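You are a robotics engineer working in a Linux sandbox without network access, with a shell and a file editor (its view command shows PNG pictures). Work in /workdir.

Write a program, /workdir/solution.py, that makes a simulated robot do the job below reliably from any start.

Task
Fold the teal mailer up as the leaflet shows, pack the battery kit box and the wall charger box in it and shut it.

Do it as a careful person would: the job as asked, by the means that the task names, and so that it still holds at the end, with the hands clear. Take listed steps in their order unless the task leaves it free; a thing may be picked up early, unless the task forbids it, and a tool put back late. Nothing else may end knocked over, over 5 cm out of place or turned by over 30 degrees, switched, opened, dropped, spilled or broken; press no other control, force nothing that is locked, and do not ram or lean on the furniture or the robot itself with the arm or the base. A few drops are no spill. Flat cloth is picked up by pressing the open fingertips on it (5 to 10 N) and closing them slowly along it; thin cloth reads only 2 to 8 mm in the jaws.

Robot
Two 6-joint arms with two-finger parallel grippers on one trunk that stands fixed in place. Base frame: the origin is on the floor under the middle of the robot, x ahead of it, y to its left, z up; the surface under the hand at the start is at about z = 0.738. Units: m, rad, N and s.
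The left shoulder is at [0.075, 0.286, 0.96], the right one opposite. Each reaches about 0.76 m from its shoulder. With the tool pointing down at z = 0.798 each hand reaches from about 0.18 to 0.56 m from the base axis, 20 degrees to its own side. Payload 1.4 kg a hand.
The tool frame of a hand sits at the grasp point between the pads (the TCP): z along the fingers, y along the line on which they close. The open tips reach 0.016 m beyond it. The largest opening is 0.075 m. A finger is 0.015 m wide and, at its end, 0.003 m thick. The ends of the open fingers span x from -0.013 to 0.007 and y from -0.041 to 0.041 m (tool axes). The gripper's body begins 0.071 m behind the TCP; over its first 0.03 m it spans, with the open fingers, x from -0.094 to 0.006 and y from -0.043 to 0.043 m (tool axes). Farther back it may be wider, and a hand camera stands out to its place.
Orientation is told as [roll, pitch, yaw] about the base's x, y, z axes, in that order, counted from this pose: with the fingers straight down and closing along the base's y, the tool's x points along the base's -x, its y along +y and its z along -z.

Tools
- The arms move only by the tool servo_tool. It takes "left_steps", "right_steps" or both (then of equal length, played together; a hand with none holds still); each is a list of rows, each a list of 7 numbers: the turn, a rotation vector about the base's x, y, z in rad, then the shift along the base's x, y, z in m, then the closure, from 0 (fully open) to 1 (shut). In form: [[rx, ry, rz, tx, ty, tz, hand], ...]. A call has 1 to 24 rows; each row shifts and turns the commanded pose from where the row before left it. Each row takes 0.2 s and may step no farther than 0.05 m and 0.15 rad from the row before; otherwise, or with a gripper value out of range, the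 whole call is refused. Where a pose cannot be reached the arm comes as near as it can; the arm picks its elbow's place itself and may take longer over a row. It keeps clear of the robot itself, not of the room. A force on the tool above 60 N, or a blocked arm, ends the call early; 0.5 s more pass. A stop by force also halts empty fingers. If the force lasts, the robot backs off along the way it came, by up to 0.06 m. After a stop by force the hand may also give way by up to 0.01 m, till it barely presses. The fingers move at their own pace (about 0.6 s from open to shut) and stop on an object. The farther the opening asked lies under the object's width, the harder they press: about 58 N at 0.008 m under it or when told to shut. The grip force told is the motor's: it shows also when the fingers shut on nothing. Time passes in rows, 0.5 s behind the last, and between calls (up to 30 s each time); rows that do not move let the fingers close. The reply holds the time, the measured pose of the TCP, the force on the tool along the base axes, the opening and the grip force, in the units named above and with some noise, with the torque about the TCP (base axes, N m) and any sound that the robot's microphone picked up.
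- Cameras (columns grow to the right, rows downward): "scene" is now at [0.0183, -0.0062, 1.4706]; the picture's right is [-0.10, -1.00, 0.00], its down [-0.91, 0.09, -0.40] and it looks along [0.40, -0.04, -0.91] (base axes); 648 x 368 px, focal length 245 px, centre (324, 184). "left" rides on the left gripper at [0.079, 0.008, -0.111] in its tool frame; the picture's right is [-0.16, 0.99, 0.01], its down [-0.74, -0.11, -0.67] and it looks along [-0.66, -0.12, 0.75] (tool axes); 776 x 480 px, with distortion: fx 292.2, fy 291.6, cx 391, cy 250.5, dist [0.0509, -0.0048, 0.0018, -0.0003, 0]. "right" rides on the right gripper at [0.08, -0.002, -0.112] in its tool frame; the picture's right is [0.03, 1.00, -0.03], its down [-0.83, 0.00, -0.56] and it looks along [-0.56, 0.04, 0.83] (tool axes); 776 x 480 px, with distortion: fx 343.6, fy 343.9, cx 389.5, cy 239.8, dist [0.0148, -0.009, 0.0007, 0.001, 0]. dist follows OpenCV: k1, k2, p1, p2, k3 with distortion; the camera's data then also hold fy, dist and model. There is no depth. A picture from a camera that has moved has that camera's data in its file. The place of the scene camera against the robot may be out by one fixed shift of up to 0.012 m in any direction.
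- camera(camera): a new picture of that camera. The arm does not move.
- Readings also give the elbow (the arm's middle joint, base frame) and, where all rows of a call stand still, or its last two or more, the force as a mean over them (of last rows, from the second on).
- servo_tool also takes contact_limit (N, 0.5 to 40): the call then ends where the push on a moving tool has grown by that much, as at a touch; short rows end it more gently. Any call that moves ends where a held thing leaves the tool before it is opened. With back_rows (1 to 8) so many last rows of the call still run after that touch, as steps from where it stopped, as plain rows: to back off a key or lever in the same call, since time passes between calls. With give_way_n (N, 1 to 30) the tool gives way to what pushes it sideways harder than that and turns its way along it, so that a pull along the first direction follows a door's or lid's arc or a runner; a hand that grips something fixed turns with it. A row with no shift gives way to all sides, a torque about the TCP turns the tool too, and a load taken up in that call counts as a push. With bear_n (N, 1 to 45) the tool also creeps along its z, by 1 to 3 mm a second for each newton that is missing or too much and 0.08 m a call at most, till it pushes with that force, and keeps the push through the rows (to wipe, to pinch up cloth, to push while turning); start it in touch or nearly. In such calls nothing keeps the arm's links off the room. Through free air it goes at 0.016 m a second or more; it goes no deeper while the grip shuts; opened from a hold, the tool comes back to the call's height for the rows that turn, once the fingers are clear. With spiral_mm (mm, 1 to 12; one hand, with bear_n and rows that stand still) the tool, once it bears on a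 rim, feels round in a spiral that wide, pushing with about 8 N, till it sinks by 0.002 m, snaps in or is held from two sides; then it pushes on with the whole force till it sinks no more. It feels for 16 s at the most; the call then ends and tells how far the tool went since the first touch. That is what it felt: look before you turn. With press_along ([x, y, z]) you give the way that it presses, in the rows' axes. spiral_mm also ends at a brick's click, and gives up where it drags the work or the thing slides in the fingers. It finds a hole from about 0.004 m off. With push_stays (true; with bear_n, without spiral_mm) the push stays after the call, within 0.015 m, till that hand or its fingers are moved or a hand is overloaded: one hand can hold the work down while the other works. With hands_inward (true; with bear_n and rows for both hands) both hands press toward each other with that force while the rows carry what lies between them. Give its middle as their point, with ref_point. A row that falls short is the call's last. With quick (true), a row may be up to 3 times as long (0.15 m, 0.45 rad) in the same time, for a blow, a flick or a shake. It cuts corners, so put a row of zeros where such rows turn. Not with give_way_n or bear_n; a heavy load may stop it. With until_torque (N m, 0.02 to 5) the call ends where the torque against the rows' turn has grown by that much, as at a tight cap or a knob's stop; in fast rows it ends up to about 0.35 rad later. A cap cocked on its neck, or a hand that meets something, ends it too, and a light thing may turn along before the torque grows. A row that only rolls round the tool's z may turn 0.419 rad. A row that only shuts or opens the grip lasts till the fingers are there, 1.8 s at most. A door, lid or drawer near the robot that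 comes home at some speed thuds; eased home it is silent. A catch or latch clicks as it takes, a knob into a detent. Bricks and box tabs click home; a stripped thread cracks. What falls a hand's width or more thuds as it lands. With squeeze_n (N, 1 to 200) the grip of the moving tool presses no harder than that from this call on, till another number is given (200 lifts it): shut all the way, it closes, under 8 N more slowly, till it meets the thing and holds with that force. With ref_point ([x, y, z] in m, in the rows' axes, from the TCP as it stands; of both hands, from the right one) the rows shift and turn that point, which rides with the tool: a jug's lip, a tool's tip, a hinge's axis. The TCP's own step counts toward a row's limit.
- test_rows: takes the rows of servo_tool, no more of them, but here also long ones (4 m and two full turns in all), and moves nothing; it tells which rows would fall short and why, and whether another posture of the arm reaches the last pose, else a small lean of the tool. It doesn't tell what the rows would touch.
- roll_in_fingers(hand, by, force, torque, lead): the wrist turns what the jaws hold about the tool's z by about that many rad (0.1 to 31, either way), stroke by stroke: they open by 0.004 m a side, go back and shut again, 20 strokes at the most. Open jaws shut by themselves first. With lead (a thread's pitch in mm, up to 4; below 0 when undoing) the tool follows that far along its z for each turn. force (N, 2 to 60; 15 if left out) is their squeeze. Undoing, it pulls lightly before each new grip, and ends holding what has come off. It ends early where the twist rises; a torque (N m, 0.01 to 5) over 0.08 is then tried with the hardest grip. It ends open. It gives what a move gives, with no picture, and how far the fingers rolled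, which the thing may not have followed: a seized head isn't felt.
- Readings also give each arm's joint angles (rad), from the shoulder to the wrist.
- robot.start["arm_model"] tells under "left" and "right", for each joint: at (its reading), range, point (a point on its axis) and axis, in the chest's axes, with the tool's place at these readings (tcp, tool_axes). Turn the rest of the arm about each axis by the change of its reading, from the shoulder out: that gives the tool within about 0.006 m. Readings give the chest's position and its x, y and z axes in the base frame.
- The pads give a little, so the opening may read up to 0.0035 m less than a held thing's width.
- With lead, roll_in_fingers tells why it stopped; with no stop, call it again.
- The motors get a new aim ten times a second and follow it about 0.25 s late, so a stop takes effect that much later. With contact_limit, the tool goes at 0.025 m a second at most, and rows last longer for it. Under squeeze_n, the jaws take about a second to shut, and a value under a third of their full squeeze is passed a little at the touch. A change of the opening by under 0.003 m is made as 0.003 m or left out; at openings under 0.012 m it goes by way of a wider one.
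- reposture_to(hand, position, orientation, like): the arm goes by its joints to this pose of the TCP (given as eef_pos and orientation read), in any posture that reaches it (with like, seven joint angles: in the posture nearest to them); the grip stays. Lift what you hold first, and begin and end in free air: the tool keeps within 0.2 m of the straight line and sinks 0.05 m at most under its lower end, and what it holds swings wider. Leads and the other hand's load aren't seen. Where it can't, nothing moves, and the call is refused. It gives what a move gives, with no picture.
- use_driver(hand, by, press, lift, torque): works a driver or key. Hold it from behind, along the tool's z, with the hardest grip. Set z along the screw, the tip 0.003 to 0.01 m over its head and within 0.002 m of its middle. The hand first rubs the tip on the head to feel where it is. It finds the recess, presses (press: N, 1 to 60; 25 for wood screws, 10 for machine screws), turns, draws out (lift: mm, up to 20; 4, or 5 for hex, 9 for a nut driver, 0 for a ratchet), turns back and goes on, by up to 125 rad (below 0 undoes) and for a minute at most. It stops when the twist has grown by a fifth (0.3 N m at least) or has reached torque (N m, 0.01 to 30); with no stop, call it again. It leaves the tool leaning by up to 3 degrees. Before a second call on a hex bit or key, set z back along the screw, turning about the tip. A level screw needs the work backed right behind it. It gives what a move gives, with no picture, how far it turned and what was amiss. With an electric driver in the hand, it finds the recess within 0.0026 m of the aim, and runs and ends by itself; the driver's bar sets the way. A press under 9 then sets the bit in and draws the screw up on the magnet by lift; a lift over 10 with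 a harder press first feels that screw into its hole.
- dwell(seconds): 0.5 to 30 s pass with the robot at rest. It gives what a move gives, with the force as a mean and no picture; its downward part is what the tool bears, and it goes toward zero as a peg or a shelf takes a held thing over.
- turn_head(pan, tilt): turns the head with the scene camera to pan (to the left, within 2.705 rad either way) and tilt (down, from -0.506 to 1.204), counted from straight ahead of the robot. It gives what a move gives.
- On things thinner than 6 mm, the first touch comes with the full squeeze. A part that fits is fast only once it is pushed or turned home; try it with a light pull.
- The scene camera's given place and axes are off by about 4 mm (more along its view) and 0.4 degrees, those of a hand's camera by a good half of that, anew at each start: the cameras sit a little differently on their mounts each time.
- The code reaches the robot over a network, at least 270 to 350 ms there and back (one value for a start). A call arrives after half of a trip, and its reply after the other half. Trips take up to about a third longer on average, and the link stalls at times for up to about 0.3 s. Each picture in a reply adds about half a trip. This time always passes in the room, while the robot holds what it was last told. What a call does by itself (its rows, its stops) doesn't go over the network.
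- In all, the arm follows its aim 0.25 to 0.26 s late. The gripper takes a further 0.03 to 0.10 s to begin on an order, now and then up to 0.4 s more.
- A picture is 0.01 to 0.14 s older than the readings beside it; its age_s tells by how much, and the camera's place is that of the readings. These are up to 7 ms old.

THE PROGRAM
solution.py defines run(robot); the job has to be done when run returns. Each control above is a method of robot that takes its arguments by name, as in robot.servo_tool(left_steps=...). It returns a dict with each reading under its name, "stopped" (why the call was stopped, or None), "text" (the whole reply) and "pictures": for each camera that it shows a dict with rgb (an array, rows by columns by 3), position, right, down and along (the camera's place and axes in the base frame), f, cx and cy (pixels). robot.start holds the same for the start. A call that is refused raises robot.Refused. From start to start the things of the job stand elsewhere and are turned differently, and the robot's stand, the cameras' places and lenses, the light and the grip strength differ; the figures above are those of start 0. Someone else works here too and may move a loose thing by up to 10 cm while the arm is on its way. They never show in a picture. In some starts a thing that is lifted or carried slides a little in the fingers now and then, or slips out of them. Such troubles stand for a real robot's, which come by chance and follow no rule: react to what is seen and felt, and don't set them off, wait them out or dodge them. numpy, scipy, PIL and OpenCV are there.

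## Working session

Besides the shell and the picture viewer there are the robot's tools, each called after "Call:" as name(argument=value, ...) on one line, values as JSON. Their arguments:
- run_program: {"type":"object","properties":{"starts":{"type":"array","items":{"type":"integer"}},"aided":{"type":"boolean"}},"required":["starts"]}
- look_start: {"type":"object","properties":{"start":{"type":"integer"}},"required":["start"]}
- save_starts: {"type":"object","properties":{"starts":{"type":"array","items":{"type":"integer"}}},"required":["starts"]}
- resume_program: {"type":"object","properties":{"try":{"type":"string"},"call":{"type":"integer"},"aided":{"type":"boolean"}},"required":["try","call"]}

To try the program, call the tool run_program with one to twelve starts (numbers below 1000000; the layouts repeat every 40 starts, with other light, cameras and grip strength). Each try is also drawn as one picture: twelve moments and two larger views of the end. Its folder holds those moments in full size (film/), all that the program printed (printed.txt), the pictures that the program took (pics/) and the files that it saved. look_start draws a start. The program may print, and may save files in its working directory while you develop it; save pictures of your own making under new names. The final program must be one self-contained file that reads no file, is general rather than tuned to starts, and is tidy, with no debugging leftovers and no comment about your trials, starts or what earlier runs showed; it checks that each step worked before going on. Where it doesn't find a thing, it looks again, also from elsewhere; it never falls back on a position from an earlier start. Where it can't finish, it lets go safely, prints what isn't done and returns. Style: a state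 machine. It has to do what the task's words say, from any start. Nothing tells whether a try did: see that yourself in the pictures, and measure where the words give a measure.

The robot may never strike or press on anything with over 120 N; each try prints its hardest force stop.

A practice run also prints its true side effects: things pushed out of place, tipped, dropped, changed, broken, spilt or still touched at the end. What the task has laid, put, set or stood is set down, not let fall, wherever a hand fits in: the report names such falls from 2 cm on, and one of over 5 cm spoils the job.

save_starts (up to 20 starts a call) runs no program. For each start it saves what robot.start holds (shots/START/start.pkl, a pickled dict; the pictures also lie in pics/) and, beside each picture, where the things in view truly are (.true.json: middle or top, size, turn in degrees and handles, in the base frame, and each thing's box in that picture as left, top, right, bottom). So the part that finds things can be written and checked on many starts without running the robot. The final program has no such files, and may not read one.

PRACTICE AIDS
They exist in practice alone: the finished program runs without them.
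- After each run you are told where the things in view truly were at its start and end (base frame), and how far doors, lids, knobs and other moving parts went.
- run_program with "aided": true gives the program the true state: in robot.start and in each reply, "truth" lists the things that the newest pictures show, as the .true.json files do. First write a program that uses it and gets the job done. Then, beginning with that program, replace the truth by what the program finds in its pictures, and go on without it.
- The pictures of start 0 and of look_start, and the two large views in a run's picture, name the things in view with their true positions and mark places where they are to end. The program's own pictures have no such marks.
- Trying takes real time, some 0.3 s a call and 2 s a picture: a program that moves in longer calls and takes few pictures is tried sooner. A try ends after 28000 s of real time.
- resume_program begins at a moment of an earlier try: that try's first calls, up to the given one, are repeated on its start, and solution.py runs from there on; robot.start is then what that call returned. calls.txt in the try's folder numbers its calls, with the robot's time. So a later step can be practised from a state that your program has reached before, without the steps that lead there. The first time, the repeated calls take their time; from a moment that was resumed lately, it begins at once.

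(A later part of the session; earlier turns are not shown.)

```bash
cd /workdir; sed -n 1000,1480p solution.py
```

```text
        return (peak * steps[near]).sum(1) / peak.sum(1), clear[np.arange(len(best)), best]


def spread(shift, turn, crease, height=0.0005, tilt=0.002):
    """How far a guess of the mailer may be off: in place (m), in turn about its axes (rad) and at each crease (degrees)."""
    return np.r_[shift, shift, height, min(tilt, 0.002), tilt, turn, np.broadcast_to(crease, len(NAMES) - 1) * DEG]


class Sighting:
    """The mailer and the poses of the cameras, fitted to some pictures."""

    def __init__(self, views, guess, doubt):
        self.views, self.mailer = views, guess
        self.cameras = [view.pose for view in views]
        prior = block_diag(np.diag(doubt ** 2), *(view.cov for view in views))
        self.slots = [slice(len(doubt) + 6 * k, len(doubt) + 6 * k + 6) for k in range(len(views))]
        x, stiffness = np.zeros(len(prior)), np.linalg.inv(prior)
        for share in (2.5, 1.5, 1, 0.6, 0.3, 0.15, 0, 0):
            outlines, slopes = self.outlines(), []
            for outline, slot in zip(outlines, self.slots):
                slopes.append(np.zeros((len(outline.uv), len(x))))
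                slopes[-1][:, :len(doubt)], slopes[-1][:, slot] = outline.by_mailer, outline.by_camera
            reaches = [np.clip(share * np.sqrt(dot(slope @ prior, slope)), 2.5 + MM / outline.pixel, 70)
                       for slope, outline in zip(slopes, outlines)]
            found, clear = np.hstack([outline.match(reach) for outline, reach in zip(outlines, reaches)])
            noise = np.hypot(0.5, 0.6 * MM / np.concatenate([outline.pixel for outline in outlines]))
            slopes, step = np.vstack(slopes), np.zeros(len(x))
            for wide in (1, 0.5, 0.25, 0.15, 0.15):
                scale = np.maximum(noise, wide * np.concatenate(reaches))
                weight = clear / (1 + ((found - slopes @ step) / scale) ** 2 / 2) ** 2 / (2 * scale) ** 2
                self.cov = np.linalg.inv(slopes.T @ (slopes * weight[:, None]) + stiffness)
                step = self.cov @ (slopes.T @ (weight * found) - stiffness @ x)
            x += step
            moved = pose(guess.hinge + x[:3], rotv(guess.level @ x[3:6])) @ pose(-guess.hinge)
            self.mailer = Mailer(moved @ guess.place, {name: guess.angles[name] + by / DEG for name, by in zip(NAMES[1:], x[6:])})
            self.cameras = [view.pose @ pose(x[slot][:3], rotv(x[slot][3:])) for view, slot in zip(views, self.slots)]
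        self.fits = clear * (np.abs(found - slopes @ step) < 2.5 * noise)
        self.panels = np.concatenate([outline.panel for outline in outlines])
        self.counts = [part.sum() for part in np.split(self.fits, np.cumsum([len(o.uv) for o in outlines])[:-1])]
        self.score = (self.fits - 0.5).sum() - 0.5 * x @ stiffness @ x

    def outlines(self, mailer=None, crease=None):
        return [Outline(view, camera, mailer or self.mailer, crease) for view, camera in zip(self.views, self.cameras)]

    def share(self, name=None, unseen=0):
        """The share of a panel's outline, or of all, that the pictures bear out."""
        fits = self.fits[self.panels == NAMES.index(name)] if name else self.fits
        return (fits.sum() + 3 * unseen) / (len(fits) + 3)

    def best_angle(self, crease):
        """The angle of one crease at which what hangs on it matches the pictures best."""
        def score(angle):
            total = 0
            for outline in self.outlines(self.mailer.bent({crease: angle}), crease):
                reach = 1.5 + 2.5 * DEG * np.abs(outline.by_mailer[:, 5 + NAMES.index(crease)])
                total += (outline.match(reach)[1] - 0.5).sum()
            return total - 0.03 * abs(angle - self.mailer.angles[crease])

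        return max(range(-75 if crease.endswith(("ear", "wing")) else 0, 95 if crease == "lid" else 135, 5), key=score)


def search_mailer(view, guess, most=180):
    """The guess shifted and turned on the table to where its outline best matches the teal in the picture."""
    half, z = 72, guess.place[2, 3]
    teal = (view.from_above(view.teal, z) > 0.15).astype(np.float32)

    def matched(mailer):
        outline, kernel = Outline(view, view.pose, mailer), np.zeros((2 * half + 1, 2 * half + 1), np.float32)
        for offset, sign in ((-3.5, 1), (-8, 1), (3.5, -2)):
            spots = view.on_level(outline.uv + offset * outline.across, z) - mailer.place[:3, 3]
            np.add.at(kernel, tuple(np.clip(np.round(spots[:, :2] / CELL), -half, half).astype(int).T + half), sign)
        _, score, _, (j, i) = cv2.minMaxLoc(cv2.matchTemplate(teal, kernel, cv2.TM_CCORR))
        return score / (len(outline.uv) + 1), Mailer(pose([*GRID[i + half, j + half], z], mailer.place[:3, :3]), mailer.angles)

    return max((matched(guess.turned(turn * DEG)) for turn in range(-most, most + 1, 3)), key=lambda found: found[0])[1]


def lid_angle(seen):
    """The angle of a lowered lid at which the print on it looks most alike from both hands, and how alike (up to 1)."""
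    spots = np.stack(np.meshgrid(np.arange(146, 256, 1.5), np.arange(-88, 88, 1.5), -1.5), -1)[:, :, 0] * MM

    def likeness(angle):
        points = apply(seen.mailer.bent({"lid": angle}).frames["lid"], spots)
        pixels = [view.project(points, camera) for view, camera in zip(seen.views[:2], seen.cameras)]
        shown = seen.views[0].shows(pixels[0]) & seen.views[1].shows(pixels[1])
        prints = (sample(view.light, uv) for view, uv in zip(seen.views, pixels))
        a, b = (unit((cv2.GaussianBlur(image, None, 3) - cv2.GaussianBlur(image, None, 10))[shown]) for image in prints)
        return a @ b

    angle = max(range(25, 96), key=likeness)
    return angle, likeness(angle)


# ---------------------------------------------------------------- finding the two boxes

def tint(view, name):
    """How much of a box's own colour, green or orange, each pixel has."""
    r, g, b = np.moveaxis(view.image, 2, 0)
    return np.maximum(g - np.maximum(r, b) if "battery" in name else np.minimum(r - g, 3 * (g - b)), 0)


SQUARE = np.array([(-0.5, -0.5), (0.5, -0.5), (0.5, 0.5), (-0.5, 0.5)])
COLOURED_TOP = [(x, max(y, -0.08), 1) for x, y in SQUARE]
WHITE_TOP = [(x, min(y, -0.08), 1) for x, y in SQUARE]
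FLANKS = [[(*a, 0), (*b, 0), (*b, 1), (*a, 1)] for a, b in zip(SQUARE, np.roll(SQUARE, -1, 0))]


def ink(view, carton):
    """How clearly (up to 1) print shows where a box's white strip should be."""
    strip = np.stack(np.meshgrid(np.linspace(-0.44, 0.44, 45), np.linspace(-0.42, -0.18, 7), 1), -1)[:, :, 0]
    light = sample(view.light, view.project(carton.points(strip)))
    return min(1, np.abs(light - median_filter(light, (1, 15))).mean() / (light.mean() + 20) / 0.015)


def fit_carton(view, guess, mailer):
    """Fit a box, coloured but for a white strip along its top, to the picture. Gives it and the share left unexplained."""
    frame = view.project(replace(guess, size=guess.size + [0.05, 0.05, 0]).points(FLANKS)).reshape(-1, 2)
    low, high = np.clip([frame.min(0), frame.max(0)], 0, view.size - 1)
    stride = max(1, np.sqrt(np.prod(high - low) / 2500))
    uv = np.stack(np.meshgrid(*map(np.arange, low, high + 1, [stride] * 2)), -1).reshape(-1, 2)
    spots = view.on_level(uv, guess.place[2, 3] + guess.size[2])
    uv = uv[view.shows(uv) & (mailer.hits(view.pose[:3, 3], spots).min(0) > 0)]
    if len(uv) < 100:
        return guess, 1.0
    colour, light = (sample(image, uv[None])[0] for image in (tint(view, guess.name), view.light))
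    strong = colour > 0.22 * (light + 20)
    if strong.sum() < 25:
        return guess, 1.0
    level = np.percentile(colour[strong], 60)
    colour = np.clip((colour / level - 0.1) / 0.75, 0, 1)
    bright = np.clip((light / np.percentile(light, 60) - 1.04) / 0.15, 0, 1) * (1 - colour)

    def carton(x):
        return Carton(guess.name, flat_pose(*x[:2], guess.place[2, 3], x[2]), x[3:])

    def misfit(x):
        corners = view.project(carton(x).points([COLOURED_TOP, WHITE_TOP, *FLANKS]))
        inward = unit(np.roll(corners, -1, 1) - corners)[..., ::-1] * [1, -1]
        facing = dot(inward[:, 0], corners[:, 2] - corners[:, 0]) > 0
        inside = np.clip(0.5 + (inward @ uv.T - dot(inward, corners)[..., None]) / (1.5 + 0.7 * stride), 0, 1)
        top, white, *flanks = np.maximum(inside[:, :2] + inside[:, 2:] - 1, 0).prod(1) * facing[:, None]
        flank = sum(flanks)
        shade = np.clip(flank @ (colour - top) / (flank @ flank + 1), 0.2, 1)
        return np.r_[colour - top - shade * flank, 0.5 * (bright - white * (white @ bright) / (white @ white + 1)),
                     (x[3:] / guess.size - 1) / [0.05, 0.05, 0.03]]

    starts = [np.r_[guess.points([0, y, 0])[:2], guess.heading + turn, guess.size]
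              for y, turn in ((0, 0), (-0.2, 0), (0, np.pi), (0.2, np.pi))]
    best = min((least_squares(misfit, x, x_scale=[1, 1, 20, 1, 1, 1], ftol=1e-3, max_nfev=25) for x in starts),
               key=lambda fit: fit.cost / (0.05 + ink(view, carton(fit.x))))
    return carton(best.x), (best.fun[:len(uv)] ** 2).sum() / (colour @ colour)


def search_carton(view, name, mailer, table):
    """All that the picture shows in full of what may be the box of this name, each with its misfit."""
    size = np.array(CARTONS[name])
    mask = (tint(view, name) > 0.22 * (view.light + 20)).astype(np.uint8) * view.free
    found = []
    for blob in cv2.findContours(cv2.morphologyEx(mask, cv2.MORPH_CLOSE, np.ones((5, 5))), cv2.RETR_EXTERNAL,
                                 cv2.CHAIN_APPROX_SIMPLE)[0]:
        (x, y), sides, turn = cv2.minAreaRect(view.on_level(blob, table + size[2])[:, :2].astype(np.float32))
        steep = unit(view.pose[:3, 3] - [x, y, table])[2] > 0.57
        if steep and 0.25 < np.prod(sides) / np.prod(size[:2]) < 2.5 and 0.1 < x < 0.85 and abs(y) < 0.7:
            guess = Carton(name, flat_pose(x, y, table, (turn + 90 * (sides[0] < sides[1])) * DEG), size)
            carton, misfit = fit_carton(view, guess, mailer)
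            misfit += 2 * (np.log(carton.size / size) ** 2).sum()
            top = carton.points([(x, y, 1) for x in np.linspace(-0.5, 0.5, 5) for y in (-0.5, 0, 0.5)])
            shown = view.shows(view.project(top)) & (mailer.hits(view.pose[:3, 3], top).min(0) > 0)
            if misfit < 0.4 and shown.mean() > 0.7:
                found.append((misfit + 1 - shown.mean(), carton))
    return found


# ---------------------------------------------------------------- the table

def on_grid(points):
    return (np.asarray(points)[..., :2] - GRID[0, 0])[..., ::-1] / CELL


def distance_to(mask):
    """For each cell of the grid, how far outside the mask it lies in m; below nought inside."""
    outside, inside = (cv2.distanceTransform(part.astype(np.uint8), cv2.DIST_L2, 5) for part in (~mask, mask))
    return np.clip(outside - inside, -200, 200) * CELL


def hull(corners):
    mask = np.zeros(GRID.shape[:2], np.uint8)
    return cv2.fillConvexPoly(mask, cv2.convexHull(np.round(on_grid(corners)).astype(np.int32)), 1) > 0


class Table:
    """What the head's camera shows round the flat blank, as distances: to the table's rim, the leaflet, other things."""

    def __init__(self, view, mailer, cartons):
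        self.margin = 0.012
        self.snags = {flat: Counter() for flat in (True, False)}
        self.z = z = mailer.place[2, 3] - HALF_CARD
        shades = np.log(cv2.GaussianBlur(view.image, (0, 0), 0.6) + 15)
        slope = np.hypot(cv2.Sobel(shades, -1, 1, 0), cv2.Sobel(shades, -1, 0, 1)).max(2) / 8
        smooth = distance_to(view.from_above(cv2.medianBlur(slope, 3) < 0.02, z) > 0.5) < -0.007
        light, teal = view.from_above(view.light, z), view.from_above(view.teal, z)
        warmth = view.from_above(shades[..., 0] - shades[..., 2], z)
        blank = distance_to(np.any([hull(apply(mailer.frames[name], PANELS[name].corners)) for name in NAMES], 0))
        known = np.min([blank] + [distance_to(hull(view.on_level(view.project(carton.points(FLANKS)), z))) - 0.01
                                  for carton in cartons], 0)
        beside = smooth & (blank > 0) & (blank < 0.07)
        labels = cv2.connectedComponents((smooth & (known > 0)).astype(np.uint8))[1]
        patches = [labels == k for k in np.unique(labels[(distance_to(labels == 0) > 0.018) & (GRID[..., 0] > 0.19)])]
        patches = [patch for patch in patches if patch.sum() > 100 and np.median(light[patch]) > 0.8 * np.median(light[beside])
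                   and abs(np.median(warmth[patch]) - np.median(warmth[beside])) < 0.15]
        own = np.vstack([GRID[patch] for patch in patches if (patch & beside).any()]
                        + [thing.place[:2, 3] for thing in (mailer, *cartons)])
        tops = [hull(cv2.boxPoints(cv2.minAreaRect(own.astype(np.float32))))] + [hull(GRID[patch]) for patch in patches]
        self.rim = -distance_to(np.maximum.accumulate(distance_to(distance_to(np.any(tops, 0)) < 0.035) < -0.02, 0))
        bare = distance_to(np.any(patches + [known < 0.012], 0))
        things = distance_to(distance_to((bare > 0.015) & (self.rim > 0)) < -0.013) - 0.013
        pictured = distance_to((teal > 0.2) & (blank > 0.02) & (blank < 0.25) & (self.rim > 0.3)) < -0.012
        board = (bare > 0.017) & (distance_to(pictured) < 0.13)
        self.leaflet = distance_to(hull(GRID[board]) if board.any() else board)
        self.things = distance_to((things < 0) & (self.leaflet > 0.02))
        self.plain = np.min([distance_to(bare > 0.012), self.rim, self.leaflet], 0)

    def gaps(self, points, tall=0.02):
        """How far points lie from the low things and from the leaflet, which leans back."""
        height = points[..., 2] - self.z
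        low = sample(self.things, on_grid(points))
        leaflet = sample(self.leaflet, on_grid(points[..., :2] - 0.35 * height[..., None] * unit(points[..., :2])))
        return np.minimum(*(np.where(height < top, aside, np.maximum(aside, height - top))
                            for aside, top in ((low, tall), (leaflet, 0.28))))

    def gap(self, balls, tall=0.02):
        return (self.gaps(balls[None], tall)[0] - balls[:, 3]).min()


# ---------------------------------------------------------------- keeping clear

FROM_TIP = np.hypot(*fingers(0)[:, [0, 2]].T)
COARSE = np.r_[0:len(FROM_TIP):3, -60:0]


class Picks:
    """Hands out a motion's free figures: each its usual value, moved within its range by the next deviation."""

    def __init__(self, deviations=()):
        self.deviations = deviations
        self.values = []

    def __call__(self, usual, spread):
        k = len(self.values)
        self.values.append(usual + spread * np.tanh(self.deviations[k] if k < len(self.deviations) else 0))
        return self.values[-1]


@dataclass
class Path:
    hand: str
    stops: list
    joints: list
    bodies: list
    lacks: np.ndarray


class Planner:
    """Fits motions to the arms' reach and to the room that there is, and finds the ways between them."""

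    def __init__(self, arms):
        self.arms = arms
        self.table = 0.74
        self.things = {}
        self.random = np.random.default_rng(0)

    def bodies(self, hand, q=None, opening=None, push=(0, 0, 0), at=(0, 0, 0)):
        """An arm where it truly is, and where the robot's own check for collisions has it."""
        arm = self.arms[hand]
        if q is None:
            q, opening, push = arm.goal_q, arm.opening, arm.push
        return arm.balls(q, opening), arm.balls(q, opening, push, at)

    @staticmethod
    def lack_between(one, other):
        between = min(ball_gap(a[COARSE], b[COARSE]) for a, b in zip(one, other))
        return np.interp(between, [-0.1, 0.02, 0.036, 0.136], [0.244, 0.004, 0, -0.2])

    def lacks(self, bodies, mailer, touch=(), clasp=()):
        """How much room is lacking towards the mailer, the table, the robot's deck and the other things."""
        balls = bodies[0]
        depth = np.r_[FROM_TIP, np.full(len(balls) - len(FROM_TIP), 0.1)]
        free = 0.004 + 0.08 * np.minimum(depth, 0.1)
        near = np.minimum(free, 0.3 * (depth - 0.04))
        wanted = np.array([near - (name in clasp) if name in touch else free for name in NAMES + ["table"]])
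        lack = wanted - np.vstack([mailer.gaps(balls), balls[:, 2] - balls[:, 3] - self.table])
        return np.array([lack[:-1].max(), lack[-1].max(), 2 * max(0.012 - deck_gap(balls), 0.024 - deck_gap(bodies[1])),
                         max((-thing.gap(balls + np.outer(free, [0, 0, 0, 1]))
                              for name, thing in self.things.items() if name not in touch), default=-1)])

    def trace(self, hand, motion, deviations=(), old=None, only=None):
        """The path for these deviations; with an old path, only some of its stops are worked out anew."""
        arm, picks = self.arms[hand], Picks(deviations)
        stops = motion(picks, hand)
        found = list(zip(old.joints, old.bodies, old.lacks)) if old else [None] * len(stops)
        for k in only if old else range(len(stops)):
            stop = stops[k]
            q, beyond = arm.reach(stop.pose)
            bodies = self.bodies(hand, q, stop.opening, stop.force, stop.at)
            strain = 0.15 * (np.abs(arm.lead(q, stop.force, stop.at)).max() - 0.23)
            found[k] = q, bodies, np.r_[max(beyond, strain), self.lacks(bodies, stop.mailer, stop.touch, stop.clasp)]
        joints, bodies, lacks = zip(*found)
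        return Path(hand, stops, joints, bodies, np.array(lacks))

    def lacks_of(self, paths, only=None):
        """All lacks of the paths, the last being those of the still hand at each stop of the moving one."""
        work, holder = paths[0], paths[-1]
        still = holder.bodies[-1] if paths[1:] else self.bodies(OTHER[work.hand])
        paired = paths[1:] and len(work.stops) == len(holder.stops)
        between = np.full(len(work.stops), -1.0)
        for k in range(sum(stop.held for stop in work.stops)) if only is None else only:
            stop = work.stops[k]
            between[k] = self.lack_between(work.bodies[k], holder.bodies[k] if paired else still) + 0.0005 * np.hypot(*stop.force[:2])
            if paths[1:] and not paired:
                between[k] = max(between[k], self.lacks(still, stop.mailer, holder.stops[-1].touch)[0])
        return np.concatenate([path.lacks.ravel() for path in paths] + [between])

    def fit(self, motions, scatter=0.0, rounds=8):
        """Paths for a motion of one hand or of each; the first moves while the second stays at its end.

        Gives the paths, the largest lack of room or reach in m, and a cost."""
        def traced(x):
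            paths = [self.trace(*motion, x[owner == k]) for k, motion in enumerate(motions.items())]
            return paths, self.lacks_of(paths)

        def misfit(x, lacks):
            return np.r_[np.maximum(lacks, 0) / 0.0015, x]

        counts = []
        for hand, motion in motions.items():
            motion(picks := Picks(), hand)
            counts.append(len(picks.values))
        owner = np.repeat(range(len(counts)), counts)
        x = self.random.normal(0, scatter, len(owner))
        paths, lacks = traced(x)
        for _ in range(rounds):
            if lacks.max() < 0.001:
                break
            now, slopes = misfit(x, lacks), []
            pairs = np.flatnonzero(lacks[-len(paths[0].stops):] > -0.001)
            for k, step in zip(owner, 0.05 * np.eye(len(x))):
                path, near = paths[k], list(paths)
                only = {*np.flatnonzero(path.lacks.max(1) > -0.001), *np.minimum(pairs, len(path.stops) - 1), len(path.stops) - 1}
                near[k] = self.trace(path.hand, motions[path.hand], (x + step)[owner == k], path, only)
                slopes.append((misfit(x + step, self.lacks_of(near, pairs)) - now) / 0.05)
            slopes = np.array(slopes)
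            for damping in (0.3, 4, 40, 400, 4000):
                step = np.clip(np.linalg.solve(slopes @ slopes.T + damping * np.eye(len(x)), -slopes @ now), -0.7, 0.7)
                tried = traced(x + step)
                if np.linalg.norm(misfit(x + step, tried[1])) < 0.99 * np.linalg.norm(now):
                    x, (paths, lacks) = x + step, tried
                    break
            else:
                break
        return paths, lacks.max(), np.linalg.norm(misfit(x, lacks))

    def route(self, hand, goal, opening, mailer):
        """Joint angles to pass through on the way to the goal, or None."""
        arm, other = self.arms[hand], self.bodies(OTHER[hand])

        def bodies(q):
            balls, aimed = self.bodies(hand, q, opening)
            if arm.cargo:
                balls = np.vstack([carry(arm.true_tcp(q, arm.way) @ TIP, arm.cargo.balls()), balls])
            return balls, aimed

        def lack(bodies):
            around = self.things.get("surroundings")
            return max(self.lacks(bodies, mailer).max(), self.lack_between(bodies, other),
                       -around.gap(bodies[0], 0.07) if around else -1)

        def span(a, b):
            return np.linalg.norm((a - b) * [0.45, 0.45, 0.4, 0.25, 0.2, 0.1])

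        def clear(a, b):
            steps, centres = np.linspace(a, b, 2 + int(span(a, b) / 0.012)), {}
            for k in sorted(range(len(steps)), key=lambda k: -k % 4):
                there = bodies(steps[k])
                if lack(there) > max(-0.012, *(slack - 0.15 * span(steps[k], end) for end, slack in ends)):
                    return False
                centres[k] = there[0][sure, :3]
            return not any(mailer.pierced(centres[k - 1], centres[k]) for k in range(1, len(steps)))

        nodes = [arm.goal_q, goal]
        ends = [(q, max(lack(bodies(q)), 0) + 0.003) for q in nodes]
        sure = np.all([mailer.gaps(bodies(q)[0]).min(0) > 0 for q in nodes], 0)
        if self.lack_between(self.bodies(hand, goal, opening), other) > 0.018:
            return None
        for q in nodes[:2]:
            tips = arm.true_tcp(q, arm.way) @ TIP
            for up, back, out in ((0.05, 0, 0), (0, 0.05, 0), (0.1, 0.02, 0), (0.02, 0.1, 0), (0.06, 0.03, 0.1),
                                  (0.17, 0.03, 0), (0.12, 0.03, 0.2)):
                nodes.append(arm.solve(pose([0, SIDE[hand] * out, up]) @ tips @ pose([0, 0, -back]), q, margin=0.15)[0])
        nodes.append(arm.rest)
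        nodes += [np.clip(nodes[k % len(nodes)] + self.random.normal(0, 0.25, 6), arm.low + 0.15, arm.high - 0.15)
                  for k in range(34)]
        queue, reached = [(0, 0, [0])], set()
        while queue:
            _, length, way = heapq.heappop(queue)
            if way[-1] in reached or (way[1:] and not clear(nodes[way[-2]], nodes[way[-1]])):
                continue
            if way[-1] == 1:
                return [nodes[k] for k in way[1:]]
            reached.add(way[-1])
            for k in set(range(len(nodes))) - reached:
                further = length + span(nodes[way[-1]], nodes[k]) + 0.01
                heapq.heappush(queue, (further + 1.3 * span(nodes[k], goal), further, way + [k]))
        return None


# ---------------------------------------------------------------- motions of one hand
# Each is told for the right hand, in the mailer's axes, in mm, degrees and N, and is mirrored for the left.

SPRING_BACK = (10, 55, 95, 138, 180), (0, 20, 46, 75, 105)
SPRUNG_SIDE = 50, 40, 67
MISSED_TUCK = {"lid": 76, "flap": 42}


def kept(angle):
    """The angle that a fresh crease springs back to."""
    return np.interp(angle, *SPRING_BACK)


def bend_for(angle):
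    return np.interp(angle, *SPRING_BACK[::-1])


def tips_at(m, hand, point, heading, tilt, roll, offset=0.0):
    mirror = -SIDE[hand]
    return pose(point, m.level @ attitude(mirror * heading, tilt, mirror * roll)) @ pose([0, mirror * offset * MM, 0])


def against(m, panel, face, tips, opening=0.0, also=(), finger=0):
    """The pose shifted along a panel's normal until the fingers just touch its inner (1) or outer (-1) face."""
    balls = fingers(opening)
    balls = carry(tips, balls[balls[:, 1] * finger >= 0])
    beyond, height = (a[[NAMES.index(name) for name in (panel, *also)]] for a in m.locate(balls[:, :3]))
    depth = (balls[:, 3] + HALF_CARD - face * height - 3 * beyond).max()
    return pose(m.vector(panel, 0, 0, face * depth)) @ tips


def astride(m, hand, first, second, tilt, **changes):
    """A stop with each fingertip on the outside of a panel; first and second give the panel and the spot on it."""
    a, b = (m.point(panel, x, SIDE[hand] * y, -1.5) for panel, x, y in (first, second))
    x, y, z = m.level.T @ (a - b) * [1, -SIDE[hand], 1] / MM
    opening = np.sqrt(x * x + y * y + z * z)
    tips = tips_at(m, hand, (a + b) / 2, np.arctan2(-x, y) / DEG, tilt, np.arcsin(z / opening) / DEG)
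    for panel, finger in ((first[0], -SIDE[hand]), (second[0], SIDE[hand])) * 2:
        tips = against(m, panel, -1, tips, opening, finger=finger)
    return replace(Stop(tips, opening, mailer=m, touch=(first[0], second[0]), speed=0.05), **changes)


def look_at(m, target, distance, heading, pick, hand):
    """Point the hand's camera at a point, so that it shows beyond the fingertips. The heading is the robot's."""
    turn = attitude(-SIDE[hand] * pick(heading, 30), pick(20, 15))
    eye = target - pick(distance, 80) * MM * (turn @ rotv(-pick(20, 5) * DEG * EY) @ EZ)
    return [Stop(pose(eye, turn) @ pose([-0.08, 0, 0.127]), mailer=m)]


def watch(m, pick, hand):
    return look_at(m, m.point("base", 30, 0, 40), 400, 80, pick, hand)


SURVEY = ((0.39, 0.06, 0.19, 40, 0), (0.32, 0.21, 0.10, 55, 15), (0.51, 0.21, 0.11, 100, -10), (0.49, 0.06, 0.13, 10, 20),
          (0.41, -0.04, 0.10, 95, -20), (0.32, -0.01, 0.10, 45, 0), (0.38, 0.10, 0.09, -20, 0), (0.38, 0.35, 0.15, 80, 0))


def survey(m, x, y, z, heading, roll, pick, hand):
    """One of the poses, spread over the working space, from which the hand's camera sees much of the flat blank."""
    aside = SIDE[hand] * np.clip(m.place[1, 3], -0.15, 0.15) + y
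    point = x, SIDE[hand] * pick(max(aside, 0.05 + aside / 2), 0.04), m.place[2, 3] + z
    return [Stop(pose(point, attitude(-SIDE[hand] * pick(heading, 20), pick(8, 35), -SIDE[hand] * pick(roll, 15))), mailer=m)]


def hold_down(m, hand, panel, x, y, turn, opening=0.0, force=18.0):
    """Press a panel onto the table; a base that is tipped up is led down."""
```

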